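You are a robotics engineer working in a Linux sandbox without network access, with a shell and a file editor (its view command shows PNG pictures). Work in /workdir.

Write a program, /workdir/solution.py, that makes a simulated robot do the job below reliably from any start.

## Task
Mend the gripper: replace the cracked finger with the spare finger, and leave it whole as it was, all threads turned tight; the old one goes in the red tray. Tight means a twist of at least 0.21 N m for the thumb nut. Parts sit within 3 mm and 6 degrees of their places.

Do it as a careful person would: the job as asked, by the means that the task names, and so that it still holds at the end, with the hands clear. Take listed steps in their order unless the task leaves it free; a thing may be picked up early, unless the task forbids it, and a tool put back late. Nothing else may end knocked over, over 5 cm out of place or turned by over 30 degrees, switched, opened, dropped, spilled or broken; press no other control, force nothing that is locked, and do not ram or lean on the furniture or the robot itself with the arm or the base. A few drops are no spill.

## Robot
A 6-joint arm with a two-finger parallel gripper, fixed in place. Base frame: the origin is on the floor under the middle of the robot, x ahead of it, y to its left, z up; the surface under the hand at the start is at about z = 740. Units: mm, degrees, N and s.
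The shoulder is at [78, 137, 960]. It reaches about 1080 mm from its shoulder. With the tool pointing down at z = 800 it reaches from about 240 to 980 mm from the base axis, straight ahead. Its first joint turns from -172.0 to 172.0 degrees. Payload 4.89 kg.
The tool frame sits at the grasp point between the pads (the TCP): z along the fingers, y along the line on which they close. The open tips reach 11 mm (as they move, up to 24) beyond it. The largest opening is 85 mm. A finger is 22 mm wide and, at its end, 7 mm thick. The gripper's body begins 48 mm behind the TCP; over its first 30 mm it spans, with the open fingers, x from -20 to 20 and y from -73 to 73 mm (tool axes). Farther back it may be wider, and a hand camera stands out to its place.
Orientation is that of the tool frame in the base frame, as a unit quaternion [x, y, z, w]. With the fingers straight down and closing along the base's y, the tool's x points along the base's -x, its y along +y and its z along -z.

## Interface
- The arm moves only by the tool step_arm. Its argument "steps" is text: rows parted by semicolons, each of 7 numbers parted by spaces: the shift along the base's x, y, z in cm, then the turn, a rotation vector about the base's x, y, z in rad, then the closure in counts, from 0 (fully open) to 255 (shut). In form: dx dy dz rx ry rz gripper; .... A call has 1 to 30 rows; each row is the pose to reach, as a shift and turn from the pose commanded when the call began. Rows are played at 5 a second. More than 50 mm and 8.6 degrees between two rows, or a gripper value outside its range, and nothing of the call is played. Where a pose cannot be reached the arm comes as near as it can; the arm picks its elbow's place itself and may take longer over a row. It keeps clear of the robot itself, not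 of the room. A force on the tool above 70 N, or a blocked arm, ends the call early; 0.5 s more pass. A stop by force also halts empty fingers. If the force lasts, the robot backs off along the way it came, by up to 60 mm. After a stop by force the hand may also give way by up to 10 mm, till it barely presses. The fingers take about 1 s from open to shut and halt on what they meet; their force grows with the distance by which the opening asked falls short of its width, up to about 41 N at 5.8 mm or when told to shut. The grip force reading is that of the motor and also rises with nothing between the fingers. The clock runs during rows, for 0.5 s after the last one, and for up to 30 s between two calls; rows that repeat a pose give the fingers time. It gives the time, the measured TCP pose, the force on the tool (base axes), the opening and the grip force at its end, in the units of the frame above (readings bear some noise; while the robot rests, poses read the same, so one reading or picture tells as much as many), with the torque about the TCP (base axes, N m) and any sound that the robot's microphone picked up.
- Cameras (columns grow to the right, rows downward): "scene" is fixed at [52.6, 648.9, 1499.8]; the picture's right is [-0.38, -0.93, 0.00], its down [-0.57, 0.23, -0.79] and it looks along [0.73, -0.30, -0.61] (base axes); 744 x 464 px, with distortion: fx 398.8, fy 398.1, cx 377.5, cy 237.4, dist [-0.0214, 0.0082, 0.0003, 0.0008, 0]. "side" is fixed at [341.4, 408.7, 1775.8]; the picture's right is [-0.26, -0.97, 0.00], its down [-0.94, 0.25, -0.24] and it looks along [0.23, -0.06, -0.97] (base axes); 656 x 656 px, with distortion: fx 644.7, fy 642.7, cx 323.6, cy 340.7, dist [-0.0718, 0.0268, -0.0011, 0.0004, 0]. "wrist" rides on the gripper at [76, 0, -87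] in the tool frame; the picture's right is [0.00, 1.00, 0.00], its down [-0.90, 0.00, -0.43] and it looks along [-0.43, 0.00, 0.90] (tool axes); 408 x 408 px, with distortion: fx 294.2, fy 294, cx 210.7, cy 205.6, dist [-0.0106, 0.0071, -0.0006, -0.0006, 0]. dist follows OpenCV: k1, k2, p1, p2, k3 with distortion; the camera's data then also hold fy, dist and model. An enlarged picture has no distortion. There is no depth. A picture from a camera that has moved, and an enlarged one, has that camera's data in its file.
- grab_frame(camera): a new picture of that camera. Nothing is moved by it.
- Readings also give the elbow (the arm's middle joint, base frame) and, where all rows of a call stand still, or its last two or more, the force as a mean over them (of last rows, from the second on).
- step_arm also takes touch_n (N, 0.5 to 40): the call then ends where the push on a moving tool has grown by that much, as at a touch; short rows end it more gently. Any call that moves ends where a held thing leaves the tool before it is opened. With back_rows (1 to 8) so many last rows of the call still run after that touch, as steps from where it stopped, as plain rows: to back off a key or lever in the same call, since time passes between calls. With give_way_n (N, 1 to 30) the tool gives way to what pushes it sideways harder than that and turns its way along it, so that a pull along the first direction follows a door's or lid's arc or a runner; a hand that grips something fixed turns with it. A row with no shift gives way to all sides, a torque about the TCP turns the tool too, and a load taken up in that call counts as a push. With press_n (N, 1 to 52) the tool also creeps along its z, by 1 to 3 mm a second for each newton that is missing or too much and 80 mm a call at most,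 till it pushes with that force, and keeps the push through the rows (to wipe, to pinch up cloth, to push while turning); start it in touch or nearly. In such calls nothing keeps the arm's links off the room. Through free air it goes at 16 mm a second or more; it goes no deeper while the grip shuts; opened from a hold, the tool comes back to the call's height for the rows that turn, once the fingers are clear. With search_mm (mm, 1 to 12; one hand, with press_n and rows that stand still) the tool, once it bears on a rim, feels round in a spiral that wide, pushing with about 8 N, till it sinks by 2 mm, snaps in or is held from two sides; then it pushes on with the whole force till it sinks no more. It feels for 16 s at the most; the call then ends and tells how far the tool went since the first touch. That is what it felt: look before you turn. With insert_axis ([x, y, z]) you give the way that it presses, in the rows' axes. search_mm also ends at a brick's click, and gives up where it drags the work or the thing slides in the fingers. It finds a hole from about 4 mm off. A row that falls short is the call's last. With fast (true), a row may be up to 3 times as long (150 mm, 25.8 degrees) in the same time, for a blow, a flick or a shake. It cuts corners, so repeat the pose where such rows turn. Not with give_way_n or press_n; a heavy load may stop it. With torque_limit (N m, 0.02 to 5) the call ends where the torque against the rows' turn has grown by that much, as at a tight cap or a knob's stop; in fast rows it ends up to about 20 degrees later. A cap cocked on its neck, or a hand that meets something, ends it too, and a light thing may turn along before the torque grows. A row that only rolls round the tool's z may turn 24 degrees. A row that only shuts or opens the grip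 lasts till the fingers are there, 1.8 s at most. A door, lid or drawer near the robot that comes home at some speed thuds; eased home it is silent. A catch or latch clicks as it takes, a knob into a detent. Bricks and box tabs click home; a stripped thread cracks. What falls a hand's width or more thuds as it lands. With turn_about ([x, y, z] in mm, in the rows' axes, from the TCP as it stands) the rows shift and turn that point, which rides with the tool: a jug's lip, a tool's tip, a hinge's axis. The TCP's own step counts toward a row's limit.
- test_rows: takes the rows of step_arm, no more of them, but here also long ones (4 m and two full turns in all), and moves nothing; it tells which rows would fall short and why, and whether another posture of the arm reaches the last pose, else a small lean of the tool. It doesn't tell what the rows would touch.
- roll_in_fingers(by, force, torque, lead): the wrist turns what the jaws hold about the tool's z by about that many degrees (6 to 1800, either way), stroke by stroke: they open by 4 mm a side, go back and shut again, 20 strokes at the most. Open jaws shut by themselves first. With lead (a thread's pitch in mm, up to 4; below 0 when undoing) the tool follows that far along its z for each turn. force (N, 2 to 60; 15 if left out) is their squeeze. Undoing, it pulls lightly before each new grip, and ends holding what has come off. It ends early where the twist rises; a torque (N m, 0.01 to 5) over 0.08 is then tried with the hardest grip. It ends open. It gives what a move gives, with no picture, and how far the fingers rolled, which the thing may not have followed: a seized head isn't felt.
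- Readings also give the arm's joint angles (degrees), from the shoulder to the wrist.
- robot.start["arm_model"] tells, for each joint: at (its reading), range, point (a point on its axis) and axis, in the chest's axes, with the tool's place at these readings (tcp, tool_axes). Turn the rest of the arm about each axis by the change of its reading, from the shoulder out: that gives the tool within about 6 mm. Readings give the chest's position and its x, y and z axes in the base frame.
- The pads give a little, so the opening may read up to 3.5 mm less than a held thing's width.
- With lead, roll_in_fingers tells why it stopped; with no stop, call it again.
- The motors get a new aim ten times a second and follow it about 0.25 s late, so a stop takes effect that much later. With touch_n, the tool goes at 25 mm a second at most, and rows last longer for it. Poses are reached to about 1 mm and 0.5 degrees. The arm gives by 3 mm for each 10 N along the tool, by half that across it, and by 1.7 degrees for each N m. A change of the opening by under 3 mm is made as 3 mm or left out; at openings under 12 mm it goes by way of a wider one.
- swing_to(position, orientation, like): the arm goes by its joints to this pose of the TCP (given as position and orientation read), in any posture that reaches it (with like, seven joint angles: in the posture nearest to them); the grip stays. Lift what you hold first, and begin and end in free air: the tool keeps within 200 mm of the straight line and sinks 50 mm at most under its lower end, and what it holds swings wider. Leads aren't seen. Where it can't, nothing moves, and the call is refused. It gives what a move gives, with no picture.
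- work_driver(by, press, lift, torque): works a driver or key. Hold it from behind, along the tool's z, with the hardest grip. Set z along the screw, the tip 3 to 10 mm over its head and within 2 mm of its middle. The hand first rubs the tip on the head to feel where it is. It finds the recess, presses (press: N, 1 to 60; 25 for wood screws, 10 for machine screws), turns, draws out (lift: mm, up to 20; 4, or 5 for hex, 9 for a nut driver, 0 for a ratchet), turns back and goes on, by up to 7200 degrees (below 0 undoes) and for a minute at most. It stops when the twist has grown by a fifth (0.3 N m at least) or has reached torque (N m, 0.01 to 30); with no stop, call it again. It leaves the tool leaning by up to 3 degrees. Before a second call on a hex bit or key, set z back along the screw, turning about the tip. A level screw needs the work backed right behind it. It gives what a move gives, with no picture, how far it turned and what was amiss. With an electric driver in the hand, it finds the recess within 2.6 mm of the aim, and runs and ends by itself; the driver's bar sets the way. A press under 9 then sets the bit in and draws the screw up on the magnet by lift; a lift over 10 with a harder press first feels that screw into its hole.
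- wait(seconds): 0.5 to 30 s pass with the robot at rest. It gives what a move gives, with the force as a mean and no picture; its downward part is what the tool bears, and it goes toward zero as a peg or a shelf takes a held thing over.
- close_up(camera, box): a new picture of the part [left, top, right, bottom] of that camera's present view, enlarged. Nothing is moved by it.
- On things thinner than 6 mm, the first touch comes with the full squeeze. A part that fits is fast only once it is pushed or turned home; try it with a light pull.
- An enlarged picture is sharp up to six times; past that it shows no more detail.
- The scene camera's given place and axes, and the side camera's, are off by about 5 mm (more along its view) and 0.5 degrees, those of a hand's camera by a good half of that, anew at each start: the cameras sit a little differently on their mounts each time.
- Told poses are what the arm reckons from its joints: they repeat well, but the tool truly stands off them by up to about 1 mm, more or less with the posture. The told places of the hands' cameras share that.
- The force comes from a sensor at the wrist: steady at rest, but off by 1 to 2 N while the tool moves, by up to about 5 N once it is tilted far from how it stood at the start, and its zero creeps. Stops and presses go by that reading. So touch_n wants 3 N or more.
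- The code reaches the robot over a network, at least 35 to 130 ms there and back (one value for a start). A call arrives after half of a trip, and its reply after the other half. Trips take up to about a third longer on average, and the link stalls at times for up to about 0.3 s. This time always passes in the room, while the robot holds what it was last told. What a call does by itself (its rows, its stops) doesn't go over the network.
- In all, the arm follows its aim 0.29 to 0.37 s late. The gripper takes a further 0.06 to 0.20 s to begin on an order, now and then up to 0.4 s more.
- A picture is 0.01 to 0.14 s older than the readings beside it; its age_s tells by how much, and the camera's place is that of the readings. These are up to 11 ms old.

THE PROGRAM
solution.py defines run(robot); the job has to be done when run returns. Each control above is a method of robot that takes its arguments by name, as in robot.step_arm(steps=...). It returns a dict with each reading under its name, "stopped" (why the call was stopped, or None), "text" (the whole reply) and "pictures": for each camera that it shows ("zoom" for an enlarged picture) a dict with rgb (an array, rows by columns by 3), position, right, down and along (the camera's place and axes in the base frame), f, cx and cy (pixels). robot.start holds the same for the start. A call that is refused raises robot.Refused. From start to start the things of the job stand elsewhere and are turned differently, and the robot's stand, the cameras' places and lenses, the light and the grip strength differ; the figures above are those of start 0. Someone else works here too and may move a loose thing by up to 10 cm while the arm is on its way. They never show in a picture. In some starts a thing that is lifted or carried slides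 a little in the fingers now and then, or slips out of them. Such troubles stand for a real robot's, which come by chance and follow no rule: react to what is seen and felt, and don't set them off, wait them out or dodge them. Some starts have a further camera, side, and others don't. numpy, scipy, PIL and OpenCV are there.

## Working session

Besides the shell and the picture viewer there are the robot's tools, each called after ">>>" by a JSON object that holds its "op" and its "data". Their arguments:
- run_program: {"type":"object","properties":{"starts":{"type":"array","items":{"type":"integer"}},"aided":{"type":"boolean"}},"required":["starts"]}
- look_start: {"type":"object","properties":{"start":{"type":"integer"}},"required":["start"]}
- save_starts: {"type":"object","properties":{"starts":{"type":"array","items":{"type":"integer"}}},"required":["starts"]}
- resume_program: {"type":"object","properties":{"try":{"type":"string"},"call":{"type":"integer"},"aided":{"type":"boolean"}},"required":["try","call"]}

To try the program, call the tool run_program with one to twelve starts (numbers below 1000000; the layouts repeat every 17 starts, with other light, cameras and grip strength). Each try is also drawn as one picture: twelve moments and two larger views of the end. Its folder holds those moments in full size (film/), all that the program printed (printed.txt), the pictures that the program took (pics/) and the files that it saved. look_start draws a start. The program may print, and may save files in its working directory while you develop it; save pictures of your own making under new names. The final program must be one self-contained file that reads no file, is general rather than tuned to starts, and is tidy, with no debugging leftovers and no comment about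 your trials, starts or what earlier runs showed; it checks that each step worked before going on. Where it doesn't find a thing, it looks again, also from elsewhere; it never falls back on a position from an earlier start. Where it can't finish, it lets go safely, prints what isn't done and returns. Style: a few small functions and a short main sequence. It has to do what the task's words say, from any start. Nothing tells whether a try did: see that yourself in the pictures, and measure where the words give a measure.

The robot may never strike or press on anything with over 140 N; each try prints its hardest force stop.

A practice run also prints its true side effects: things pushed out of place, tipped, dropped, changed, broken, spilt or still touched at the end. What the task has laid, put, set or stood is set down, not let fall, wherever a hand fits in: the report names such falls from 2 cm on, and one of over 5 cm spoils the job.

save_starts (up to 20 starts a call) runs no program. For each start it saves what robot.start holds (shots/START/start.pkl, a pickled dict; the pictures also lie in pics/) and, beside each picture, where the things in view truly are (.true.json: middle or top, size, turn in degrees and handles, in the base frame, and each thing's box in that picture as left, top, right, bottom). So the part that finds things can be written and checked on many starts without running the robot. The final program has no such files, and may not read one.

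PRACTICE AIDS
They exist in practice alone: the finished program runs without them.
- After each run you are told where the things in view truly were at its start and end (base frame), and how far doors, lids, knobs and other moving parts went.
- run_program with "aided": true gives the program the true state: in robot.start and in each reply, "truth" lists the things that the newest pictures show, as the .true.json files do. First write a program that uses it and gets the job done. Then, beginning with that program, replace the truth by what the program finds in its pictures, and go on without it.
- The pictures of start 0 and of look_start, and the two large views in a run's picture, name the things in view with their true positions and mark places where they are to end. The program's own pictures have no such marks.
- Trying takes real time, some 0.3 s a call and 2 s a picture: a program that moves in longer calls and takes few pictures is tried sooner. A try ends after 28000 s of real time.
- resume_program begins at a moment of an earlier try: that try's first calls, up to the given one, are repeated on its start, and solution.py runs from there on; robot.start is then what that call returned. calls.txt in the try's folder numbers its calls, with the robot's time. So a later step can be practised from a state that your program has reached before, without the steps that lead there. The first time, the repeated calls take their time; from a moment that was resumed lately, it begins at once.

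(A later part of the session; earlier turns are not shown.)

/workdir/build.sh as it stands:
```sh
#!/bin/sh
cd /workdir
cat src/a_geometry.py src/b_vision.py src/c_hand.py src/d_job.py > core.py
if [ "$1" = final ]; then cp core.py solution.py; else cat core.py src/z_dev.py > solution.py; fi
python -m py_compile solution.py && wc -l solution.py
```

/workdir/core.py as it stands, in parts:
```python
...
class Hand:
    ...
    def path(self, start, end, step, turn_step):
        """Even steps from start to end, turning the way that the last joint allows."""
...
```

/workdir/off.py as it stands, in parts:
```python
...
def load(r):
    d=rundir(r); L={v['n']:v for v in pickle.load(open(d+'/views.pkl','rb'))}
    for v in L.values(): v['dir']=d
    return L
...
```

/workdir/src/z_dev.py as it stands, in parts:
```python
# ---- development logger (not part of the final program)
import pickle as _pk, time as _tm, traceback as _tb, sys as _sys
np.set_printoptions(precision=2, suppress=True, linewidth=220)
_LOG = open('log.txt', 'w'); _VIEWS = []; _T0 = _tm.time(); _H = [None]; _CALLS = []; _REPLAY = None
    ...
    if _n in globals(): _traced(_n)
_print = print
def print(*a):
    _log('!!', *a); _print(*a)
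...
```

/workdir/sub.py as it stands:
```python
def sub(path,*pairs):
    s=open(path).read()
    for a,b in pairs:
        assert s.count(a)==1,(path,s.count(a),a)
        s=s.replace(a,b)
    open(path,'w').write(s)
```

>>> {"op": "run_program", "data": {"starts": [0,1,3,4,5,6,7,8], "aided": true}}

```text
start 0: the program crashed; ended at 0 s after 0 calls; force stops 0; side effects: none; picture: runs/013_start0/film.png
truly, at the start (base frame, mm): blue finger middle [640.0, 480.0, 820.0], turned -90.0 degrees; blue finger middle [640.0, 415.0, 820.0], turned -90.0 degrees; blue finger middle [640.0, 350.0, 820.0], turned -90.0 degrees; spare finger middle [589.0, 42.0, 772.0], turned -125.0 degrees; blue finger middle [640.0, 220.0, 820.0], turned -90.0 degrees; keeper plate middle [640.0, 350.0, 809.0], turned -90.0 degrees; thumb nut middle [640.0, 528.0, 815.0], turned -90.0 degrees; thumb nut middle [640.0, 172.0, 815.0], turned -90.0 degrees; cracked finger middle [640.0, 285.0, 820.0], turned -90.0 degrees; red tray top [636.0, 627.0, 744.0], turned -152.0 degrees; green tray middle [589.0, 42.0, 750.0], turned -125.0 degrees
truly, at the end (base frame, mm): blue finger middle [640.0, 480.0, 820.0], turned -90.0 degrees; blue finger middle [640.0, 415.0, 820.0], turned -90.0 degrees; blue finger middle [640.0, 350.0, 820.0], turned -90.0 degrees; spare finger middle [589.0, 42.0, 772.0], turned -125.0 degrees; blue finger middle [640.0, 220.0, 820.0], turned -90.0 degrees; keeper plate middle [640.0, 350.0, 809.0], turned -90.0 degrees; thumb nut middle [640.0, 528.0, 815.0], turned -90.0 degrees; thumb nut middle [640.0, 172.0, 815.0], turned -90.0 degrees; cracked finger middle [640.0, 285.0, 820.0], turned -90.0 degrees; red tray top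 [636.0, 627.0, 744.0], turned -152.0 degrees; green tray middle [589.0, 42.0, 750.0], turned -125.0 degrees
Traceback (most recent call last):
  File "solution.py", line 1067, in run
    try: _run(r)
         ~~~~^^^
  File "solution.py", line 983, in run
    seats = get_ready(hand)
  File "solution.py", line 970, in get_ready
    slot = find_rail(hand)
  File "solution.py", line 1051, in _g
    _log('>> %s %s real %.0f' % (name, [x.name if hasattr(x, 'name') else _p(x) if np.shape(x) == (4, 4) else '' for x in a[1:]], _tm.time() - _T0))
    ~~~~^^^^^^^^^^^^^^^^^^^^^^^^^^^^^^^^^^^^^^^^^^^^^^^^^^^^^^^^^^^^^^^^^^^^^^^^^^^^^^^^^^^^^^^^^^^^^^^^^^^^^^^^^^^^^^^^^^^^^^^^^^^^^^^^^^^^^^^^^^^^
  File "solution.py", line 999, in _log
    print(*a, file=_LOG); _LOG.flush()
    ~~~~~^^^^^^^^^^^^^^^
TypeError: print() got an unexpected keyword argument 'file'

During handling of the above exception, another exception occurred:

Traceback (most recent call last):
  File "solution.py", line 1068, in run
    except Exception: _log(_tb.format_exc()); _print(_tb.format_exc()[-200:])
                      ~~~~^^^^^^^^^^^^^^^^^^
  File "solution.py", line 999, in _log
    print(*a, file=_LOG); _LOG.flush()
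    ~~~~~^^^^^^^^^^^^^^^
TypeError: print() got an unexpected keyword argument 'file'

During handling of the above exception, another exception occurred:

Traceback (most recent call last):
  File "solution.py", line 1070, in run
    _pk.dump(_VIEWS, open('views.pkl', 'wb')); _pk.dump([r.start] + _CALLS, open('calls.pkl', 'wb')); print('calls', r.n, 'sim', _H[0].reading['time_s'], 'real %.0f' % (_tm.time() - _T0))
                                                                                                      ~~~~~^^^^^^^^^^^^^^^^^^^^^^^^^^^^^^^^^^^^^^^^^^^^^^^^^^^^^^^^^^^^^^^^^^^^^^^^^^^^^^^^
  File "solution.py", line 1062, in print
    _log('!!', *a); _print(*a)
    ~~~~^^^^^^^^^^
  File "solution.py", line 999, in _log
    print(*a, file=_LOG); _LOG.flush()
    ~~~~~^^^^^^^^^^^^^^^
TypeError: print() got an unexpected keyword argument 'file'

start 1: the program crashed; ended at 0 s after 0 calls; force stops 0; side effects: none; picture: runs/013_start1/film.png
truly, at the start (base frame, mm): blue finger middle [740.0, 80.0, 820.0], turned -90.0 degrees; blue finger middle [740.0, 15.0, 820.0], turned -90.0 degrees; blue finger middle [740.0, -50.0, 820.0], turned -90.0 degrees; spare finger middle [781.0, -385.0, 772.0], turned -78.0 degrees; blue finger middle [740.0, -180.0, 820.0], turned -90.0 degrees; keeper plate middle [740.0, -50.0, 809.0], turned -90.0 degrees; thumb nut middle [740.0, 128.0, 815.0], turned -90.0 degrees; thumb nut middle [740.0, -228.0, 815.0], turned -90.0 degrees; cracked finger middle [740.0, -115.0, 820.0], turned -90.0 degrees; red tray top [716.0, 159.0, 744.0], turned 146.0 degrees; red tray middle [716.0, 159.0, 750.0], turned 146.0 degrees
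truly, at the end (base frame, mm): blue finger middle [740.0, 80.0, 820.0], turned -90.0 degrees; blue finger middle [740.0, 15.0, 820.0], turned -90.0 degrees; blue finger middle [740.0, -50.0, 820.0], turned -90.0 degrees; spare finger middle [781.0, -385.0, 772.0], turned -78.0 degrees; blue finger middle [740.0, -180.0, 820.0], turned -90.0 degrees; keeper plate middle [740.0, -50.0, 809.0], turned -90.0 degrees; thumb nut middle [740.0, 128.0, 815.0], turned -90.0 degrees; thumb nut middle [740.0, -228.0, 815.0], turned -90.0 degrees; cracked finger middle [740.0, -115.0, 820.0], turned -90.0 degrees; red tray top [716.0, 159.0, 744.0], turned 146.0 degrees; red tray middle [716.0, 159.0, 750.0], turned 146.0 degrees
Traceback (most recent call last):
  File "solution.py", line 1067, in run
    try: _run(r)
         ~~~~^^^
  File "solution.py", line 983, in run
    seats = get_ready(hand)
  File "solution.py", line 970, in get_ready
    slot = find_rail(hand)
  File "solution.py", line 1051, in _g
    _log('>> %s %s real %.0f' % (name, [x.name if hasattr(x, 'name') else _p(x) if np.shape(x) == (4, 4) else '' for x in a[1:]], _tm.time() - _T0))
    ~~~~^^^^^^^^^^^^^^^^^^^^^^^^^^^^^^^^^^^^^^^^^^^^^^^^^^^^^^^^^^^^^^^^^^^^^^^^^^^^^^^^^^^^^^^^^^^^^^^^^^^^^^^^^^^^^^^^^^^^^^^^^^^^^^^^^^^^^^^^^^^^
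  File "solution.py", line 999, in _log
    print(*a, file=_LOG); _LOG.flush()
    ~~~~~^^^^^^^^^^^^^^^
TypeError: print() got an unexpected keyword argument 'file'

During handling of the above exception, another exception occurred:

Traceback (most recent call last):
  File "solution.py", line 1068, in run
    except Exception: _log(_tb.format_exc()); _print(_tb.format_exc()[-200:])
                      ~~~~^^^^^^^^^^^^^^^^^^
  File "solution.py", line 999, in _log
    print(*a, file=_LOG); _LOG.flush()
    ~~~~~^^^^^^^^^^^^^^^
TypeError: print() got an unexpected keyword argument 'file'

During handling of the above exception, another exception occurred:

Traceback (most recent call last):
  File "solution.py", line 1070, in run
    _pk.dump(_VIEWS, open('views.pkl', 'wb')); _pk.dump([r.start] + _CALLS, open('calls.pkl', 'wb')); print('calls', r.n, 'sim', _H[0].reading['time_s'], 'real %.0f' % (_tm.time() - _T0))
                                                                                                      ~~~~~^^^^^^^^^^^^^^^^^^^^^^^^^^^^^^^^^^^^^^^^^^^^^^^^^^^^^^^^^^^^^^^^^^^^^^^^^^^^^^^^
  File "solution.py", line 1062, in print
    _log('!!', *a); _print(*a)
    ~~~~^^^^^^^^^^
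  File "solution.py", line 999, in _log
    print(*a, file=_LOG); _LOG.flush()
    ~~~~~^^^^^^^^^^^^^^^
TypeError: print() got an unexpected keyword argument 'file'

start 3: the program crashed; ended at 0 s after 0 calls; force stops 0; side effects: none; picture: runs/013_start3/film.png
truly, at the start (base frame, mm): blue finger middle [640.0, 580.0, 820.0], turned -90.0 degrees; blue finger middle [640.0, 515.0, 820.0], turned -90.0 degrees; blue finger middle [640.0, 450.0, 820.0], turned -90.0 degrees; spare finger middle [569.0, 235.0, 772.0], turned -98.0 degrees; blue finger middle [640.0, 320.0, 820.0], turned -90.0 degrees; keeper plate middle [640.0, 450.0, 809.0], turned -90.0 degrees; thumb nut middle [640.0, 628.0, 815.0], turned -90.0 degrees; thumb nut middle [640.0, 272.0, 815.0], turned -90.0 degrees; cracked finger middle [640.0, 385.0, 820.0], turned -90.0 degrees; red tray top [610.0, 722.0, 744.0], turned 87.0 degrees; green tray middle [569.0, 235.0, 750.0], turned -98.0 degrees
truly, at the end (base frame, mm): blue finger middle [640.0, 580.0, 820.0], turned -90.0 degrees; blue finger middle [640.0, 515.0, 820.0], turned -90.0 degrees; blue finger middle [640.0, 450.0, 820.0], turned -90.0 degrees; spare finger middle [569.0, 235.0, 772.0], turned -98.0 degrees; blue finger middle [640.0, 320.0, 820.0], turned -90.0 degrees; keeper plate middle [640.0, 450.0, 809.0], turned -90.0 degrees; thumb nut middle [640.0, 628.0, 815.0], turned -90.0 degrees; thumb nut middle [640.0, 272.0, 815.0], turned -90.0 degrees; cracked finger middle [640.0, 385.0, 820.0], turned -90.0 degrees; red tray top [610.0, 722.0, 744.0], turned 87.0 degrees; green tray middle [569.0, 235.0, 750.0], turned -98.0 degrees
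Traceback (most recent call last):
  File "solution.py", line 1067, in run
    try: _run(r)
         ~~~~^^^
  File "solution.py", line 983, in run
    seats = get_ready(hand)
  File "solution.py", line 970, in get_ready
    slot = find_rail(hand)
  File "solution.py", line 1051, in _g
    _log('>> %s %s real %.0f' % (name, [x.name if hasattr(x, 'name') else _p(x) if np.shape(x) == (4, 4) else '' for x in a[1:]], _tm.time() - _T0))
    ~~~~^^^^^^^^^^^^^^^^^^^^^^^^^^^^^^^^^^^^^^^^^^^^^^^^^^^^^^^^^^^^^^^^^^^^^^^^^^^^^^^^^^^^^^^^^^^^^^^^^^^^^^^^^^^^^^^^^^^^^^^^^^^^^^^^^^^^^^^^^^^^
  File "solution.py", line 999, in _log
    print(*a, file=_LOG); _LOG.flush()
    ~~~~~^^^^^^^^^^^^^^^
TypeError: print() got an unexpected keyword argument 'file'

During handling of the above exception, another exception occurred:

Traceback (most recent call last):
  File "solution.py", line 1068, in run
    except Exception: _log(_tb.format_exc()); _print(_tb.format_exc()[-200:])
                      ~~~~^^^^^^^^^^^^^^^^^^
  File "solution.py", line 999, in _log
    print(*a, file=_LOG); _LOG.flush()
    ~~~~~^^^^^^^^^^^^^^^
TypeError: print() got an unexpected keyword argument 'file'

During handling of the above exception, another exception occurred:

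Traceback (most recent call last):
  File "solution.py", line 1070, in run
    _pk.dump(_VIEWS, open('views.pkl', 'wb')); _pk.dump([r.start] + _CALLS, open('calls.pkl', 'wb')); print('calls', r.n, 'sim', _H[0].reading['time_s'], 'real %.0f' % (_tm.time() - _T0))
                                                                                                      ~~~~~^^^^^^^^^^^^^^^^^^^^^^^^^^^^^^^^^^^^^^^^^^^^^^^^^^^^^^^^^^^^^^^^^^^^^^^^^^^^^^^^
  File "solution.py", line 1062, in print
    _log('!!', *a); _print(*a)
    ~~~~^^^^^^^^^^
  File "solution.py", line 999, in _log
    print(*a, file=_LOG); _LOG.flush()
    ~~~~~^^^^^^^^^^^^^^^
TypeError: print() got an unexpected keyword argument 'file'

start 4: the program crashed; ended at 0 s after 0 calls; force stops 0; side effects: none; picture: runs/013_start4/film.png
truly, at the start (base frame, mm): blue finger middle [640.0, 480.0, 820.0], turned -90.0 degrees; blue finger middle [640.0, 415.0, 820.0], turned -90.0 degrees; blue finger middle [640.0, 350.0, 820.0], turned -90.0 degrees; spare finger middle [750.0, 72.0, 772.0], turned -123.0 degrees; blue finger middle [640.0, 220.0, 820.0], turned -90.0 degrees; keeper plate middle [640.0, 350.0, 809.0], turned -90.0 degrees; thumb nut middle [640.0, 528.0, 815.0], turned -90.0 degrees; thumb nut middle [640.0, 172.0, 815.0], turned -90.0 degrees; cracked finger middle [640.0, 285.0, 820.0], turned -90.0 degrees; red tray top [545.0, 543.0, 744.0], turned 94.0 degrees
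truly, at the end (base frame, mm): blue finger middle [640.0, 480.0, 820.0], turned -90.0 degrees; blue finger middle [640.0, 415.0, 820.0], turned -90.0 degrees; blue finger middle [640.0, 350.0, 820.0], turned -90.0 degrees; spare finger middle [750.0, 72.0, 772.0], turned -123.0 degrees; blue finger middle [640.0, 220.0, 820.0], turned -90.0 degrees; keeper plate middle [640.0, 350.0, 809.0], turned -90.0 degrees; thumb nut middle [640.0, 528.0, 815.0], turned -90.0 degrees; thumb nut middle [640.0, 172.0, 815.0], turned -90.0 degrees; cracked finger middle [640.0, 285.0, 820.0], turned -90.0 degrees; red tray top [545.0, 543.0, 744.0], turned 94.0 degrees
Traceback (most recent call last):
  File "solution.py", line 1067, in run
    try: _run(r)
         ~~~~^^^
  File "solution.py", line 983, in run
    seats = get_ready(hand)
  File "solution.py", line 970, in get_ready
    slot = find_rail(hand)
  File "solution.py", line 1051, in _g
    _log('>> %s %s real %.0f' % (name, [x.name if hasattr(x, 'name') else _p(x) if np.shape(x) == (4, 4) else '' for x in a[1:]], _tm.time() - _T0))
    ~~~~^^^^^^^^^^^^^^^^^^^^^^^^^^^^^^^^^^^^^^^^^^^^^^^^^^^^^^^^^^^^^^^^^^^^^^^^^^^^^^^^^^^^^^^^^^^^^^^^^^^^^^^^^^^^^^^^^^^^^^^^^^^^^^^^^^^^^^^^^^^^
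  File "solution.py", line 999, in _log
    print(*a, file=_LOG); _LOG.flush()
    ~~~~~^^^^^^^^^^^^^^^
TypeError: print() got an unexpected keyword argument 'file'

During handling of the above exception, another exception occurred:

Traceback (most recent call last):
  File "solution.py", line 1068, in run
    except Exception: _log(_tb.format_exc()); _print(_tb.format_exc()[-200:])
                      ~~~~^^^^^^^^^^^^^^^^^^
  File "solution.py", line 999, in _log
    print(*a, file=_LOG); _LOG.flush()
    ~~~~~^^^^^^^^^^^^^^^
TypeError: print() got an unexpected keyword argument 'file'

During handling of the above exception, another exception occurred:

Traceback (most recent call last):
  File "solution.py", line 1070, in run
    _pk.dump(_VIEWS, open('views.pkl', 'wb')); _pk.dump([r.start] + _CALLS, open('calls.pkl', 'wb')); print('calls', r.n, 'sim', _H[0].reading['time_s'], 'real %.0f' % (_tm.time() - _T0))
                                                                                                      ~~~~~^^^^^^^^^^^^^^^^^^^^^^^^^^^^^^^^^^^^^^^^^^^^^^^^^^^^^^^^^^^^^^^^^^^^^^^^^^^^^^^^
  File "solution.py", line 1062, in print
    _log('!!', *a); _print(*a)
    ~~~~^^^^^^^^^^
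  File "solution.py", line 999, in _log
    print(*a, file=_LOG); _LOG.flush()
    ~~~~~^^^^^^^^^^^^^^^
TypeError: print() got an unexpected keyword argument 'file'

start 5: the program crashed; ended at 0 s after 0 calls; force stops 0; side effects: none; picture: runs/013_start5/film.png
truly, at the start (base frame, mm): blue finger middle [740.0, 530.0, 820.0], turned -90.0 degrees; blue finger middle [740.0, 465.0, 820.0], turned -90.0 degrees; blue finger middle [740.0, 400.0, 820.0], turned -90.0 degrees; spare finger middle [666.0, 113.0, 772.0], turned -85.0 degrees; blue finger middle [740.0, 270.0, 820.0], turned -90.0 degrees; keeper plate middle [740.0, 400.0, 809.0], turned -90.0 degrees; thumb nut middle [740.0, 578.0, 815.0], turned -90.0 degrees; thumb nut middle [740.0, 222.0, 815.0], turned -90.0 degrees; cracked finger middle [740.0, 335.0, 820.0], turned -90.0 degrees; red tray top [765.0, 635.0, 744.0], turned 156.0 degrees; green tray middle [666.0, 113.0, 750.0], turned -85.0 degrees
truly, at the end (base frame, mm): blue finger middle [740.0, 530.0, 820.0], turned -90.0 degrees; blue finger middle [740.0, 465.0, 820.0], turned -90.0 degrees; blue finger middle [740.0, 400.0, 820.0], turned -90.0 degrees; spare finger middle [666.0, 113.0, 772.0], turned -85.0 degrees; blue finger middle [740.0, 270.0, 820.0], turned -90.0 degrees; keeper plate middle [740.0, 400.0, 809.0], turned -90.0 degrees; thumb nut middle [740.0, 578.0, 815.0], turned -90.0 degrees; thumb nut middle [740.0, 222.0, 815.0], turned -90.0 degrees; cracked finger middle [740.0, 335.0, 820.0], turned -90.0 degrees; red tray top [765.0, 635.0, 744.0], turned 156.0 degrees; green tray middle [666.0, 113.0, 750.0], turned -85.0 degrees
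Traceback (most recent call last):
  File "solution.py", line 1067, in run
    try: _run(r)
         ~~~~^^^
  File "solution.py", line 983, in run
    seats = get_ready(hand)
  File "solution.py", line 970, in get_ready
    slot = find_rail(hand)
  File "solution.py", line 1051, in _g
    _log('>> %s %s real %.0f' % (name, [x.name if hasattr(x, 'name') else _p(x) if np.shape(x) == (4, 4) else '' for x in a[1:]], _tm.time() - _T0))
    ~~~~^^^^^^^^^^^^^^^^^^^^^^^^^^^^^^^^^^^^^^^^^^^^^^^^^^^^^^^^^^^^^^^^^^^^^^^^^^^^^^^^^^^^^^^^^^^^^^^^^^^^^^^^^^^^^^^^^^^^^^^^^^^^^^^^^^^^^^^^^^^^
  File "solution.py", line 999, in _log
    print(*a, file=_LOG); _LOG.flush()
    ~~~~~^^^^^^^^^^^^^^^
TypeError: print() got an unexpected keyword argument 'file'

During handling of the above exception, another exception occurred:

Traceback (most recent call last):
  File "solution.py", line 1068, in run
    except Exception: _log(_tb.format_exc()); _print(_tb.format_exc()[-200:])
                      ~~~~^^^^^^^^^^^^^^^^^^
  File "solution.py", line 999, in _log
    print(*a, file=_LOG); _LOG.flush()
    ~~~~~^^^^^^^^^^^^^^^
TypeError: print() got an unexpected keyword argument 'file'

During handling of the above exception, another exception occurred:

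Traceback (most recent call last):
  File "solution.py", line 1070, in run
    _pk.dump(_VIEWS, open('views.pkl', 'wb')); _pk.dump([r.start] + _CALLS, open('calls.pkl', 'wb')); print('calls', r.n, 'sim', _H[0].reading['time_s'], 'real %.0f' % (_tm.time() - _T0))
                                                                                                      ~~~~~^^^^^^^^^^^^^^^^^^^^^^^^^^^^^^^^^^^^^^^^^^^^^^^^^^^^^^^^^^^^^^^^^^^^^^^^^^^^^^^^
  File "solution.py", line 1062, in print
    _log('!!', *a); _print(*a)
    ~~~~^^^^^^^^^^
  File "solution.py", line 999, in _log
    print(*a, file=_LOG); _LOG.flush()
    ~~~~~^^^^^^^^^^^^^^^
TypeError: print() got an unexpected keyword argument 'file'

start 6: the program crashed; ended at 0 s after 0 calls; force stops 0; side effects: none; picture: runs/013_start6/film.png
truly, at the start (base frame, mm): blue finger middle [640.0, 530.0, 820.0], turned -90.0 degrees; blue finger middle [640.0, 465.0, 820.0], turned -90.0 degrees; blue finger middle [640.0, 400.0, 820.0], turned -90.0 degrees; spare finger middle [539.0, 232.0, 772.0], turned -111.0 degrees; blue finger middle [640.0, 270.0, 820.0], turned -90.0 degrees; keeper plate middle [640.0, 400.0, 809.0], turned -90.0 degrees; thumb nut middle [640.0, 578.0, 815.0], turned -90.0 degrees; thumb nut middle [640.0, 222.0, 815.0], turned -90.0 degrees; cracked finger middle [640.0, 335.0, 820.0], turned -90.0 degrees; red tray top [663.0, 656.0, 744.0], turned 75.0 degrees
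truly, at the end (base frame, mm): blue finger middle [640.0, 530.0, 820.0], turned -90.0 degrees; blue finger middle [640.0, 465.0, 820.0], turned -90.0 degrees; blue finger middle [640.0, 400.0, 820.0], turned -90.0 degrees; spare finger middle [539.0, 232.0, 772.0], turned -111.0 degrees; blue finger middle [640.0, 270.0, 820.0], turned -90.0 degrees; keeper plate middle [640.0, 400.0, 809.0], turned -90.0 degrees; thumb nut middle [640.0, 578.0, 815.0], turned -90.0 degrees; thumb nut middle [640.0, 222.0, 815.0], turned -90.0 degrees; cracked finger middle [640.0, 335.0, 820.0], turned -90.0 degrees; red tray top [663.0, 656.0, 744.0], turned 75.0 degrees
Traceback (most recent call last):
  File "solution.py", line 1067, in run
    try: _run(r)
         ~~~~^^^
  File "solution.py", line 983, in run
    seats = get_ready(hand)
  File "solution.py", line 970, in get_ready
    slot = find_rail(hand)
  File "solution.py", line 1051, in _g
    _log('>> %s %s real %.0f' % (name, [x.name if hasattr(x, 'name') else _p(x) if np.shape(x) == (4, 4) else '' for x in a[1:]], _tm.time() - _T0))
    ~~~~^^^^^^^^^^^^^^^^^^^^^^^^^^^^^^^^^^^^^^^^^^^^^^^^^^^^^^^^^^^^^^^^^^^^^^^^^^^^^^^^^^^^^^^^^^^^^^^^^^^^^^^^^^^^^^^^^^^^^^^^^^^^^^^^^^^^^^^^^^^^
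  File "solution.py", line 999, in _log
    print(*a, file=_LOG); _LOG.flush()
    ~~~~~^^^^^^^^^^^^^^^
TypeError: print() got an unexpected keyword argument 'file'

During handling of the above exception, another exception occurred:

Traceback (most recent call last):
  File "solution.py", line 1068, in run
    except Exception: _log(_tb.format_exc()); _print(_tb.format_exc()[-200:])
                      ~~~~^^^^^^^^^^^^^^^^^^
  File "solution.py", line 999, in _log
    print(*a, file=_LOG); _LOG.flush()
    ~~~~~^^^^^^^^^^^^^^^
TypeError: print() got an unexpected keyword argument 'file'

During handling of the above exception, another exception occurred:

Traceback (most recent call last):
  File "solution.py", line 1070, in run
    _pk.dump(_VIEWS, open('views.pkl', 'wb')); _pk.dump([r.start] + _CALLS, open('calls.pkl', 'wb')); print('calls', r.n, 'sim', _H[0].reading['time_s'], 'real %.0f' % (_tm.time() - _T0))
                                                                                                      ~~~~~^^^^^^^^^^^^^^^^^^^^^^^^^^^^^^^^^^^^^^^^^^^^^^^^^^^^^^^^^^^^^^^^^^^^^^^^^^^^^^^^
  File "solution.py", line 1062, in print
    _log('!!', *a); _print(*a)
    ~~~~^^^^^^^^^^
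  File "solution.py", line 999, in _log
    print(*a, file=_LOG); _LOG.flush()
    ~~~~~^^^^^^^^^^^^^^^
TypeError: print() got an unexpected keyword argument 'file'

start 7: the program crashed; ended at 0 s after 0 calls; force stops 0; side effects: none; picture: runs/013_start7/film.png
truly, at the start (base frame, mm): blue finger middle [690.0, 580.0, 820.0], turned -90.0 degrees; blue finger middle [690.0, 515.0, 820.0], turned -90.0 degrees; blue finger middle [690.0, 450.0, 820.0], turned -90.0 degrees; spare finger middle [737.0, 142.0, 772.0], turned -119.0 degrees; blue finger middle [690.0, 320.0, 820.0], turned -90.0 degrees; keeper plate middle [690.0, 450.0, 809.0], turned -90.0 degrees; thumb nut middle [690.0, 628.0, 815.0], turned -90.0 degrees; thumb nut middle [690.0, 272.0, 815.0], turned -90.0 degrees; cracked finger middle [690.0, 385.0, 820.0], turned -90.0 degrees; red tray top [587.0, 605.0, 744.0], turned -38.0 degrees; red tray middle [587.0, 605.0, 750.0], turned -38.0 degrees
truly, at the end (base frame, mm): blue finger middle [690.0, 580.0, 820.0], turned -90.0 degrees; blue finger middle [690.0, 515.0, 820.0], turned -90.0 degrees; blue finger middle [690.0, 450.0, 820.0], turned -90.0 degrees; spare finger middle [737.0, 142.0, 772.0], turned -119.0 degrees; blue finger middle [690.0, 320.0, 820.0], turned -90.0 degrees; keeper plate middle [690.0, 450.0, 809.0], turned -90.0 degrees; thumb nut middle [690.0, 628.0, 815.0], turned -90.0 degrees; thumb nut middle [690.0, 272.0, 815.0], turned -90.0 degrees; cracked finger middle [690.0, 385.0, 820.0], turned -90.0 degrees; red tray top [587.0, 605.0, 744.0], turned -38.0 degrees; red tray middle [587.0, 605.0, 750.0], turned -38.0 degrees
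Traceback (most recent call last):
  File "solution.py", line 1067, in run
    try: _run(r)
         ~~~~^^^
  File "solution.py", line 983, in run
    seats = get_ready(hand)
  File "solution.py", line 970, in get_ready
    slot = find_rail(hand)
  File "solution.py", line 1051, in _g
    _log('>> %s %s real %.0f' % (name, [x.name if hasattr(x, 'name') else _p(x) if np.shape(x) == (4, 4) else '' for x in a[1:]], _tm.time() - _T0))
    ~~~~^^^^^^^^^^^^^^^^^^^^^^^^^^^^^^^^^^^^^^^^^^^^^^^^^^^^^^^^^^^^^^^^^^^^^^^^^^^^^^^^^^^^^^^^^^^^^^^^^^^^^^^^^^^^^^^^^^^^^^^^^^^^^^^^^^^^^^^^^^^^
  File "solution.py", line 999, in _log
    print(*a, file=_LOG); _LOG.flush()
    ~~~~~^^^^^^^^^^^^^^^
TypeError: print() got an unexpected keyword argument 'file'

During handling of the above exception, another exception occurred:

Traceback (most recent call last):
  File "solution.py", line 1068, in run
    except Exception: _log(_tb.format_exc()); _print(_tb.format_exc()[-200:])
                      ~~~~^^^^^^^^^^^^^^^^^^
  File "solution.py", line 999, in _log
    print(*a, file=_LOG); _LOG.flush()
    ~~~~~^^^^^^^^^^^^^^^
TypeError: print() got an unexpected keyword argument 'file'

During handling of the above exception, another exception occurred:

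Traceback (most recent call last):
  File "solution.py", line 1070, in run
    _pk.dump(_VIEWS, open('views.pkl', 'wb')); _pk.dump([r.start] + _CALLS, open('calls.pkl', 'wb')); print('calls', r.n, 'sim', _H[0].reading['time_s'], 'real %.0f' % (_tm.time() - _T0))
                                                                                                      ~~~~~^^^^^^^^^^^^^^^^^^^^^^^^^^^^^^^^^^^^^^^^^^^^^^^^^^^^^^^^^^^^^^^^^^^^^^^^^^^^^^^^
  File "solution.py", line 1062, in print
    _log('!!', *a); _print(*a)
    ~~~~^^^^^^^^^^
  File "solution.py", line 999, in _log
    print(*a, file=_LOG); _LOG.flush()
    ~~~~~^^^^^^^^^^^^^^^
TypeError: print() got an unexpected keyword argument 'file'

start 8: the program crashed; ended at 0 s after 0 calls; force stops 0; side effects: none; picture: runs/013_start8/film.png
truly, at the start (base frame, mm): blue finger middle [792.0, -466.0, 820.0], turned -135.0 degrees; blue finger middle [746.0, -512.0, 820.0], turned -135.0 degrees; blue finger middle [700.0, -558.0, 820.0], turned -135.0 degrees; spare finger middle [529.0, -766.0, 772.0], turned -109.0 degrees; blue finger middle [608.0, -650.0, 820.0], turned -135.0 degrees; keeper plate middle [700.0, -558.0, 809.0], turned -135.0 degrees; thumb nut middle [826.0, -432.0, 815.0], turned -135.0 degrees; thumb nut middle [574.0, -684.0, 815.0], turned -135.0 degrees; cracked finger middle [654.0, -604.0, 820.0], turned -135.0 degrees; red tray top [847.0, -406.0, 744.0], turned 63.0 degrees
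truly, at the end (base frame, mm): blue finger middle [792.0, -466.0, 820.0], turned -135.0 degrees; blue finger middle [746.0, -512.0, 820.0], turned -135.0 degrees; blue finger middle [700.0, -558.0, 820.0], turned -135.0 degrees; spare finger middle [529.0, -766.0, 772.0], turned -109.0 degrees; blue finger middle [608.0, -650.0, 820.0], turned -135.0 degrees; keeper plate middle [700.0, -558.0, 809.0], turned -135.0 degrees; thumb nut middle [826.0, -432.0, 815.0], turned -135.0 degrees; thumb nut middle [574.0, -684.0, 815.0], turned -135.0 degrees; cracked finger middle [654.0, -604.0, 820.0], turned -135.0 degrees; red tray top [847.0, -406.0, 744.0], turned 63.0 degrees
Traceback (most recent call last):
  File "solution.py", line 1067, in run
    try: _run(r)
         ~~~~^^^
  File "solution.py", line 983, in run
    seats = get_ready(hand)
  File "solution.py", line 970, in get_ready
    slot = find_rail(hand)
  File "solution.py", line 1051, in _g
    _log('>> %s %s real %.0f' % (name, [x.name if hasattr(x, 'name') else _p(x) if np.shape(x) == (4, 4) else '' for x in a[1:]], _tm.time() - _T0))
    ~~~~^^^^^^^^^^^^^^^^^^^^^^^^^^^^^^^^^^^^^^^^^^^^^^^^^^^^^^^^^^^^^^^^^^^^^^^^^^^^^^^^^^^^^^^^^^^^^^^^^^^^^^^^^^^^^^^^^^^^^^^^^^^^^^^^^^^^^^^^^^^^
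  File "solution.py", line 999, in _log
    print(*a, file=_LOG); _LOG.flush()
    ~~~~~^^^^^^^^^^^^^^^
TypeError: print() got an unexpected keyword argument 'file'

During handling of the above exception, another exception occurred:

Traceback (most recent call last):
  File "solution.py", line 1068, in run
    except Exception: _log(_tb.format_exc()); _print(_tb.format_exc()[-200:])
                      ~~~~^^^^^^^^^^^^^^^^^^
  File "solution.py", line 999, in _log
    print(*a, file=_LOG); _LOG.flush()
    ~~~~~^^^^^^^^^^^^^^^
TypeError: print() got an unexpected keyword argument 'file'

During handling of the above exception, another exception occurred:

Traceback (most recent call last):
  File "solution.py", line 1070, in run
    _pk.dump(_VIEWS, open('views.pkl', 'wb')); _pk.dump([r.start] + _CALLS, open('calls.pkl', 'wb')); print('calls', r.n, 'sim', _H[0].reading['time_s'], 'real %.0f' % (_tm.time() - _T0))
                                                                                                      ~~~~~^^^^^^^^^^^^^^^^^^^^^^^^^^^^^^^^^^^^^^^^^^^^^^^^^^^^^^^^^^^^^^^^^^^^^^^^^^^^^^^^
  File "solution.py", line 1062, in print
    _log('!!', *a); _print(*a)
    ~~~~^^^^^^^^^^
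  File "solution.py", line 999, in _log
    print(*a, file=_LOG); _LOG.flush()
    ~~~~~^^^^^^^^^^^^^^^
TypeError: print() got an unexpected keyword argument 'file'
```

```bash
cd /workdir && rm -rf runs/013_*/pics && python - <<'E'
from sub import sub
sub('src/z_dev.py',("    print(*a, file=_LOG); _LOG.flush()","    _print(*a, file=_LOG); _LOG.flush()"),("_print = print\ndef print","def print"),("import pickle as _pk,","from builtins import print as _print\nimport pickle as _pk,"))
E
cat > smoke.py <<'E'
"""Run solution.py against a kinematic stand-in that hands back recorded pictures; fits are faked after calibration."""
import pickle,runpy,os,sys,numpy as np,tempfile
from scipy.spatial.transform import Rotation as Ro
C=pickle.load(open('/workdir/runs/012_start3/calls.pkl','rb')); os.chdir(tempfile.mkdtemp())
G={'__name__':'s'}; exec(compile(open('/workdir/solution.py').read(),'solution.py','exec'),G)
class R:
    start=C[0]; Refused=KeyError
    def __init__(s): s.n=0; s.r=dict(C[0]); s.k=0
    def step_arm(s,steps,**k):
        rows=np.array([x.split() for x in steps.split(';')],float); assert len(rows)<=30
        d=np.diff(np.vstack([np.zeros(7),rows]),axis=0); assert np.linalg.norm(d[:,:3],axis=1).max()<=5
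        l=rows[-1]; w=86-.337*l[6]; s.k+=1
        if l[6]>125 and l[6]!=getattr(s,'g',0) or (l[6]>125 and getattr(s,'c',0)): pass
        s.r=dict(s.r,position=list(np.add(s.r['position'],l[:3]*10)),orientation=list((Ro.from_rotvec(l[3:6])*Ro.from_quat(s.r['orientation'])).as_quat()),stopped=None,text='')
        h=G['_H'][0] if '_H' in G else None
        fr=sys._getframe(1); names=set()
        while fr: names.add(fr.f_code.co_name); fr=fr.f_back
        if w<getattr(s,'w',90)-15 and names&{'grasp','unscrew','run_down','tighten'} and w<40: s.c=1
        elif w>getattr(s,'w',90)+1: s.c=0
        s.w=w; s.r['gripper_width']=w+10*getattr(s,'c',0)
        if 'touch_n' in k and 'lower' in names: s.r['position'][2]+=8; s.r['stopped']='touch'
        s.r['moment']=[0,0,0.5 if ('torque_limit' in k or ('tighten' in names and len(rows)==2 and s.c)) else 0]
        return s.r
    def pic(s,kind):
        who={f.name for f in __import__('traceback').extract_stack()}
        if 'find_tray' in who: return C[115][1]
        if 'search' in who and kind=='grab_frame': return C[133][1]
        while s.n<24:
            s.n+=1
            if C[s.n][0]==kind: return C[s.n][1]
        return C[23 if kind=='grab_frame' else 17][1]
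    def grab_frame(s,**k): return s.pic('grab_frame')
    def close_up(s,**k): return s.pic('close_up')
    def wait(s,**k): return s.r
name='_best_fit' if '_best_fit' in G else 'best_fit'; real=G[name]
def fake(part,guesses,views,slack,*a,**k): real(part,guesses[:1],views,slack,*a,**k); return guesses[0]
G[name]=fake
if len(sys.argv)>1: exec(sys.argv[1],G)
G['run'](R())
if os.path.exists('log.txt'): os.system("grep -c . log.txt; grep -A30 Traceback log.txt | tail -8; grep '^>> [tdps]' log.txt | cut -c1-40 | tr '\\n' ';'")
E
./build.sh && python -m pyflakes core.py 2>&1 | head; time python smoke.py
```

```text
1070 solution.py
python3.13: No module named pyflakes
264
  File "solution.py", line 986, in run
    insist(hand, discard)
    ~~~~~~^^^^^^^^^^^^^^^
  File "solution.py", line 965, in insist
    raise Trouble("it went wrong too often")
s.Trouble: it went wrong too often

!! calls 171 sim 0.0 real 28
>> search ['spare finger', ''] real 6;>> take_off ['left thumb nut', '[-178.00;>> take_off ['right thumb nut', '[178.00;>> take_off ['keeper plate', '[0.00 0.00;>> discard [] real 11;>> tray_place [''] real 12;>> discard [] real 16;>> tray_place [''] real 16;>> discard [] real 18;>> tray_place [''] real 19;>> discard [] real 21;>> tray_place [''] real 21;>> discard [] real 23;>> tray_place [''] real 24;>> discard [] real 26;>> tray_place [''] real 26;Setback: the cracked finger is not in the red tray.
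Setback: the cracked finger is not in the red tray.
Setback: the cracked finger is not in the red tray.
Setback: the cracked finger is not in the red tray.
Setback: the cracked finger is not in the red tray.
Setback: the cracked finger is not in the red tray.
ion.py", line 986, in run
    insist(hand, discard)
    ~~~~~~^^^^^^^^^^^^^^^
  File "solution.py", line 965, in insist
    raise Trouble("it went wrong too often")
s.Trouble: it went wrong too often

calls 171 sim 0.0 real 28
real	0m28.993s
user	0m32.792s
sys	0m0.475s
```

```bash
cd /workdir && python smoke.py "discard=lambda hand: hand.places.pop(CRACKED)" 2>&1 | tail -c 700
```

```text
247
>> search ['spare finger', ''] real 4;>> take_off ['left thumb nut', '[-178.00;>> take_off ['right thumb nut', '[178.00;>> take_off ['keeper plate', '[0.00 0.00;>> put_on ['spare finger', '[65.00 0.00 ;>> put_on ['keeper plate', '[0.00 0.00 6;>> screw_on ['left thumb nut', '[-178.00;>> tighten ['[-178.00 0.00 66.00 | yaw 1;>> screw_on ['right thumb nut', '[178.00;>> tighten ['[178.00 0.00 66.00 | yaw 18;calls 157 sim 0.0 real 15
```

>>> {"op": "run_program", "data": {"starts": [0,1,3,5,6,8], "aided": true}}

```text
start 0: the program ran to its end; ended at 719 s after 250 calls; force stops 0; side effects: none; picture: runs/014_start0/film.png
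truly, at the start (base frame, mm): blue finger middle [640.0, 480.0, 820.0], turned -90.0 degrees; blue finger middle [640.0, 415.0, 820.0], turned -90.0 degrees; blue finger middle [640.0, 350.0, 820.0], turned -90.0 degrees; spare finger middle [589.0, 42.0, 772.0], turned -125.0 degrees; blue finger middle [640.0, 220.0, 820.0], turned -90.0 degrees; keeper plate middle [640.0, 350.0, 809.0], turned -90.0 degrees; thumb nut middle [640.0, 528.0, 815.0], turned -90.0 degrees; thumb nut middle [640.0, 172.0, 815.0], turned -90.0 degrees; cracked finger middle [640.0, 285.0, 820.0], turned -90.0 degrees; red tray top [636.0, 627.0, 744.0], turned -152.0 degrees; green tray middle [589.0, 42.0, 750.0], turned -125.0 degrees
truly, at the end (base frame, mm): blue finger middle [640.0, 480.0, 820.0], turned -90.0 degrees; blue finger middle [640.0, 415.0, 820.0], turned -90.0 degrees; blue finger middle [640.0, 350.0, 820.0], turned -90.0 degrees; spare finger middle [640.0, 285.0, 820.0], turned -90.0 degrees; blue finger middle [640.0, 220.0, 820.0], turned -90.0 degrees; keeper plate middle [639.0, 350.0, 809.0], turned -90.0 degrees; thumb nut middle [640.0, 528.0, 815.0], turned -74.0 degrees; thumb nut middle [520.0, 240.0, 749.0], turned -68.0 degrees; cracked finger middle [624.0, 627.0, 772.0], turned -90.0 degrees; red tray top [636.0, 627.0, 744.0], turned -152.0 degrees; red tray middle [636.0, 627.0, 750.0], turned -152.0 degrees; leaflet middle [831.0, 328.0, 873.0], turned -90.0 degrees; box of seals middle [1025.0, 650.0, 760.0], turned -93.0 degrees; box of springs middle [1029.0, 718.0, 764.0], turned -88.0 degrees
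053, in _g
    r = f(*a, **k)
  File "solution.py", line 953, in screw_on
    raise Trouble(f"the {nut.name} is not tight on its seat")
<run_path>.Trouble: the left thumb nut is not tight on its seat

calls 250 sim 719.2 real 780

start 1: the program ran to its end; ended at 767 s after 279 calls; force stops 0; side effects: none; picture: runs/014_start1/film.png
truly, at the start (base frame, mm): blue finger middle [740.0, 80.0, 820.0], turned -90.0 degrees; blue finger middle [740.0, 15.0, 820.0], turned -90.0 degrees; blue finger middle [740.0, -50.0, 820.0], turned -90.0 degrees; spare finger middle [781.0, -385.0, 772.0], turned -78.0 degrees; blue finger middle [740.0, -180.0, 820.0], turned -90.0 degrees; keeper plate middle [740.0, -50.0, 809.0], turned -90.0 degrees; thumb nut middle [740.0, 128.0, 815.0], turned -90.0 degrees; thumb nut middle [740.0, -228.0, 815.0], turned -90.0 degrees; cracked finger middle [740.0, -115.0, 820.0], turned -90.0 degrees; red tray top [716.0, 159.0, 744.0], turned 146.0 degrees; red tray middle [716.0, 159.0, 750.0], turned 146.0 degrees
truly, at the end (base frame, mm): blue finger middle [740.0, 80.0, 820.0], turned -90.0 degrees; blue finger middle [740.0, 15.0, 820.0], turned -90.0 degrees; blue finger middle [740.0, -50.0, 820.0], turned -90.0 degrees; spare finger middle [740.0, -115.0, 820.0], turned -90.0 degrees; blue finger middle [740.0, -180.0, 820.0], turned -90.0 degrees; keeper plate middle [740.0, -50.0, 809.0], turned -90.0 degrees; thumb nut middle [740.0, 128.0, 815.0], turned -76.0 degrees; thumb nut middle [620.0, -160.0, 749.0], turned -68.0 degrees; cracked finger middle [706.0, 178.0, 772.0], turned -90.0 degrees; red tray top [716.0, 159.0, 744.0], turned 146.0 degrees; red tray middle [716.0, 159.0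, 750.0], turned 146.0 degrees; leaflet middle [930.0, -60.0, 873.0], turned -87.0 degrees; box of seals middle [1125.0, 250.0, 760.0], turned -93.0 degrees; box of springs middle [1129.0, 318.0, 764.0], turned -88.0 degrees
Setback: the keeper plate did not get to its place.
053, in _g
    r = f(*a, **k)
  File "solution.py", line 953, in screw_on
    raise Trouble(f"the {nut.name} is not tight on its seat")
<run_path>.Trouble: the left thumb nut is not tight on its seat

calls 279 sim 767.4 real 873

start 3: the program ran to its end; ended at 697 s after 257 calls; force stops 0; side effects: none; picture: runs/014_start3/film.png
truly, at the start (base frame, mm): blue finger middle [640.0, 580.0, 820.0], turned -90.0 degrees; blue finger middle [640.0, 515.0, 820.0], turned -90.0 degrees; blue finger middle [640.0, 450.0, 820.0], turned -90.0 degrees; spare finger middle [569.0, 235.0, 772.0], turned -98.0 degrees; blue finger middle [640.0, 320.0, 820.0], turned -90.0 degrees; keeper plate middle [640.0, 450.0, 809.0], turned -90.0 degrees; thumb nut middle [640.0, 628.0, 815.0], turned -90.0 degrees; thumb nut middle [640.0, 272.0, 815.0], turned -90.0 degrees; cracked finger middle [640.0, 385.0, 820.0], turned -90.0 degrees; red tray top [610.0, 722.0, 744.0], turned 87.0 degrees; green tray middle [569.0, 235.0, 750.0], turned -98.0 degrees
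truly, at the end (base frame, mm): blue finger middle [640.0, 580.0, 820.0], turned -90.0 degrees; blue finger middle [640.0, 515.0, 820.0], turned -90.0 degrees; blue finger middle [640.0, 450.0, 820.0], turned -90.0 degrees; spare finger middle [640.0, 385.0, 820.0], turned -90.0 degrees; blue finger middle [640.0, 320.0, 820.0], turned -90.0 degrees; keeper plate middle [639.0, 450.0, 809.0], turned -90.0 degrees; thumb nut middle [640.0, 628.0, 815.0], turned -76.0 degrees; thumb nut middle [520.0, 347.0, 749.0], turned -67.0 degrees; cracked finger middle [606.0, 726.0, 772.0], turned -90.0 degrees; red tray top [610.0, 722.0, 744.0], turned 87.0 degrees; red tray middle [610.0, 722.0, 750.0], turned 87.0 degrees; leaflet middle [857.0, 457.0, 873.0], turned -96.0 degrees; green tray middle [569.0, 235.0, 750.0], turned -98.0 degrees; box of seals middle [1025.0, 750.0, 760.0], turned -93.0 degrees; box of springs middle [1029.0, 818.0, 764.0], turned -88.0 degrees
053, in _g
    r = f(*a, **k)
  File "solution.py", line 953, in screw_on
    raise Trouble(f"the {nut.name} is not tight on its seat")
<run_path>.Trouble: the left thumb nut is not tight on its seat

calls 257 sim 697.0 real 768

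start 5: the program ran to its end; ended at 686 s after 251 calls; force stops 0; side effects: none; picture: runs/014_start5/film.png
truly, at the start (base frame, mm): blue finger middle [740.0, 530.0, 820.0], turned -90.0 degrees; blue finger middle [740.0, 465.0, 820.0], turned -90.0 degrees; blue finger middle [740.0, 400.0, 820.0], turned -90.0 degrees; spare finger middle [666.0, 113.0, 772.0], turned -85.0 degrees; blue finger middle [740.0, 270.0, 820.0], turned -90.0 degrees; keeper plate middle [740.0, 400.0, 809.0], turned -90.0 degrees; thumb nut middle [740.0, 578.0, 815.0], turned -90.0 degrees; thumb nut middle [740.0, 222.0, 815.0], turned -90.0 degrees; cracked finger middle [740.0, 335.0, 820.0], turned -90.0 degrees; red tray top [765.0, 635.0, 744.0], turned 156.0 degrees; green tray middle [666.0, 113.0, 750.0], turned -85.0 degrees
truly, at the end (base frame, mm): blue finger middle [740.0, 530.0, 820.0], turned -90.0 degrees; blue finger middle [740.0, 465.0, 820.0], turned -90.0 degrees; blue finger middle [740.0, 400.0, 820.0], turned -90.0 degrees; spare finger middle [740.0, 335.0, 820.0], turned -90.0 degrees; blue finger middle [740.0, 270.0, 820.0], turned -90.0 degrees; keeper plate middle [739.0, 400.0, 809.0], turned -90.0 degrees; thumb nut middle [740.0, 578.0, 815.0], turned -103.0 degrees; thumb nut middle [620.0, 290.0, 749.0], turned -69.0 degrees; cracked finger middle [750.0, 642.0, 772.0], turned 89.0 degrees; red tray top [765.0, 635.0, 744.0], turned 156.0 degrees; red tray middle [765.0, 635.0, 750.0], turned 156.0 degrees; leaflet middle [1004.0, 413.0, 873.0], turned -81.0 degrees; box of seals middle [1125.0, 700.0, 760.0], turned -93.0 degrees; box of springs middle [1129.0, 768.0, 764.0], turned -88.0 degrees
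053, in _g
    r = f(*a, **k)
  File "solution.py", line 953, in screw_on
    raise Trouble(f"the {nut.name} is not tight on its seat")
<run_path>.Trouble: the left thumb nut is not tight on its seat

calls 251 sim 685.6 real 726

start 6: the program ran to its end; ended at 719 s after 257 calls; force stops 0; side effects: none; picture: runs/014_start6/film.png
truly, at the start (base frame, mm): blue finger middle [640.0, 530.0, 820.0], turned -90.0 degrees; blue finger middle [640.0, 465.0, 820.0], turned -90.0 degrees; blue finger middle [640.0, 400.0, 820.0], turned -90.0 degrees; spare finger middle [539.0, 232.0, 772.0], turned -111.0 degrees; blue finger middle [640.0, 270.0, 820.0], turned -90.0 degrees; keeper plate middle [640.0, 400.0, 809.0], turned -90.0 degrees; thumb nut middle [640.0, 578.0, 815.0], turned -90.0 degrees; thumb nut middle [640.0, 222.0, 815.0], turned -90.0 degrees; cracked finger middle [640.0, 335.0, 820.0], turned -90.0 degrees; red tray top [663.0, 656.0, 744.0], turned 75.0 degrees
truly, at the end (base frame, mm): blue finger middle [640.0, 530.0, 820.0], turned -90.0 degrees; blue finger middle [640.0, 465.0, 820.0], turned -90.0 degrees; blue finger middle [640.0, 400.0, 820.0], turned -90.0 degrees; spare finger middle [640.0, 335.0, 820.0], turned -90.0 degrees; blue finger middle [640.0, 270.0, 820.0], turned -90.0 degrees; keeper plate middle [639.0, 400.0, 809.0], turned -90.0 degrees; thumb nut middle [640.0, 578.0, 815.0], turned -78.0 degrees; thumb nut middle [459.0, 306.0, 749.0], turned -68.0 degrees; cracked finger middle [660.0, 677.0, 772.0], turned -90.0 degrees; red tray top [663.0, 656.0, 744.0], turned 75.0 degrees; red tray middle [663.0, 656.0, 750.0], turned 75.0 degrees; leaflet middle [879.0, 425.0,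 873.0], turned -94.0 degrees; green tray middle [539.0, 232.0, 750.0], turned -111.0 degrees; box of seals middle [1025.0, 700.0, 760.0], turned -93.0 degrees; box of springs middle [1029.0, 768.0, 764.0], turned -88.0 degrees
053, in _g
    r = f(*a, **k)
  File "solution.py", line 953, in screw_on
    raise Trouble(f"the {nut.name} is not tight on its seat")
<run_path>.Trouble: the left thumb nut is not tight on its seat

calls 257 sim 718.5 real 780

start 8: the program ran to its end; ended at 687 s after 252 calls; force stops 0; side effects: none; picture: runs/014_start8/film.png
truly, at the start (base frame, mm): blue finger middle [792.0, -466.0, 820.0], turned -135.0 degrees; blue finger middle [746.0, -512.0, 820.0], turned -135.0 degrees; blue finger middle [700.0, -558.0, 820.0], turned -135.0 degrees; spare finger middle [529.0, -766.0, 772.0], turned -109.0 degrees; blue finger middle [608.0, -650.0, 820.0], turned -135.0 degrees; keeper plate middle [700.0, -558.0, 809.0], turned -135.0 degrees; thumb nut middle [826.0, -432.0, 815.0], turned -135.0 degrees; thumb nut middle [574.0, -684.0, 815.0], turned -135.0 degrees; cracked finger middle [654.0, -604.0, 820.0], turned -135.0 degrees; red tray top [847.0, -406.0, 744.0], turned 63.0 degrees
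truly, at the end (base frame, mm): blue finger middle [792.0, -466.0, 820.0], turned -135.0 degrees; blue finger middle [746.0, -512.0, 820.0], turned -135.0 degrees; blue finger middle [700.0, -558.0, 820.0], turned -135.0 degrees; spare finger middle [654.0, -605.0, 820.0], turned -135.0 degrees; blue finger middle [608.0, -650.0, 820.0], turned -135.0 degrees; keeper plate middle [701.0, -558.0, 809.0], turned -135.0 degrees; thumb nut middle [826.0, -432.0, 815.0], turned -123.0 degrees; thumb nut middle [536.0, -551.0, 749.0], turned -114.0 degrees; cracked finger middle [863.0, -390.0, 772.0], turned -135.0 degrees; red tray top [847.0, -406.0, 744.0], turned 63.0 degrees; red tray middle [847.0, -406.0, 750.0], turned 63.0 degrees; leaflet middle [871.0, -719.0, 873.0], turned -141.0 degrees; box of seals middle [1185.0, -618.0, 760.0], turned -138.0 degrees; box of springs middle [1236.0, -573.0, 764.0], turned -133.0 degrees
053, in _g
    r = f(*a, **k)
  File "solution.py", line 953, in screw_on
    raise Trouble(f"the {nut.name} is not tight on its seat")
<run_path>.Trouble: the left thumb nut is not tight on its seat

calls 252 sim 686.8 real 733
```

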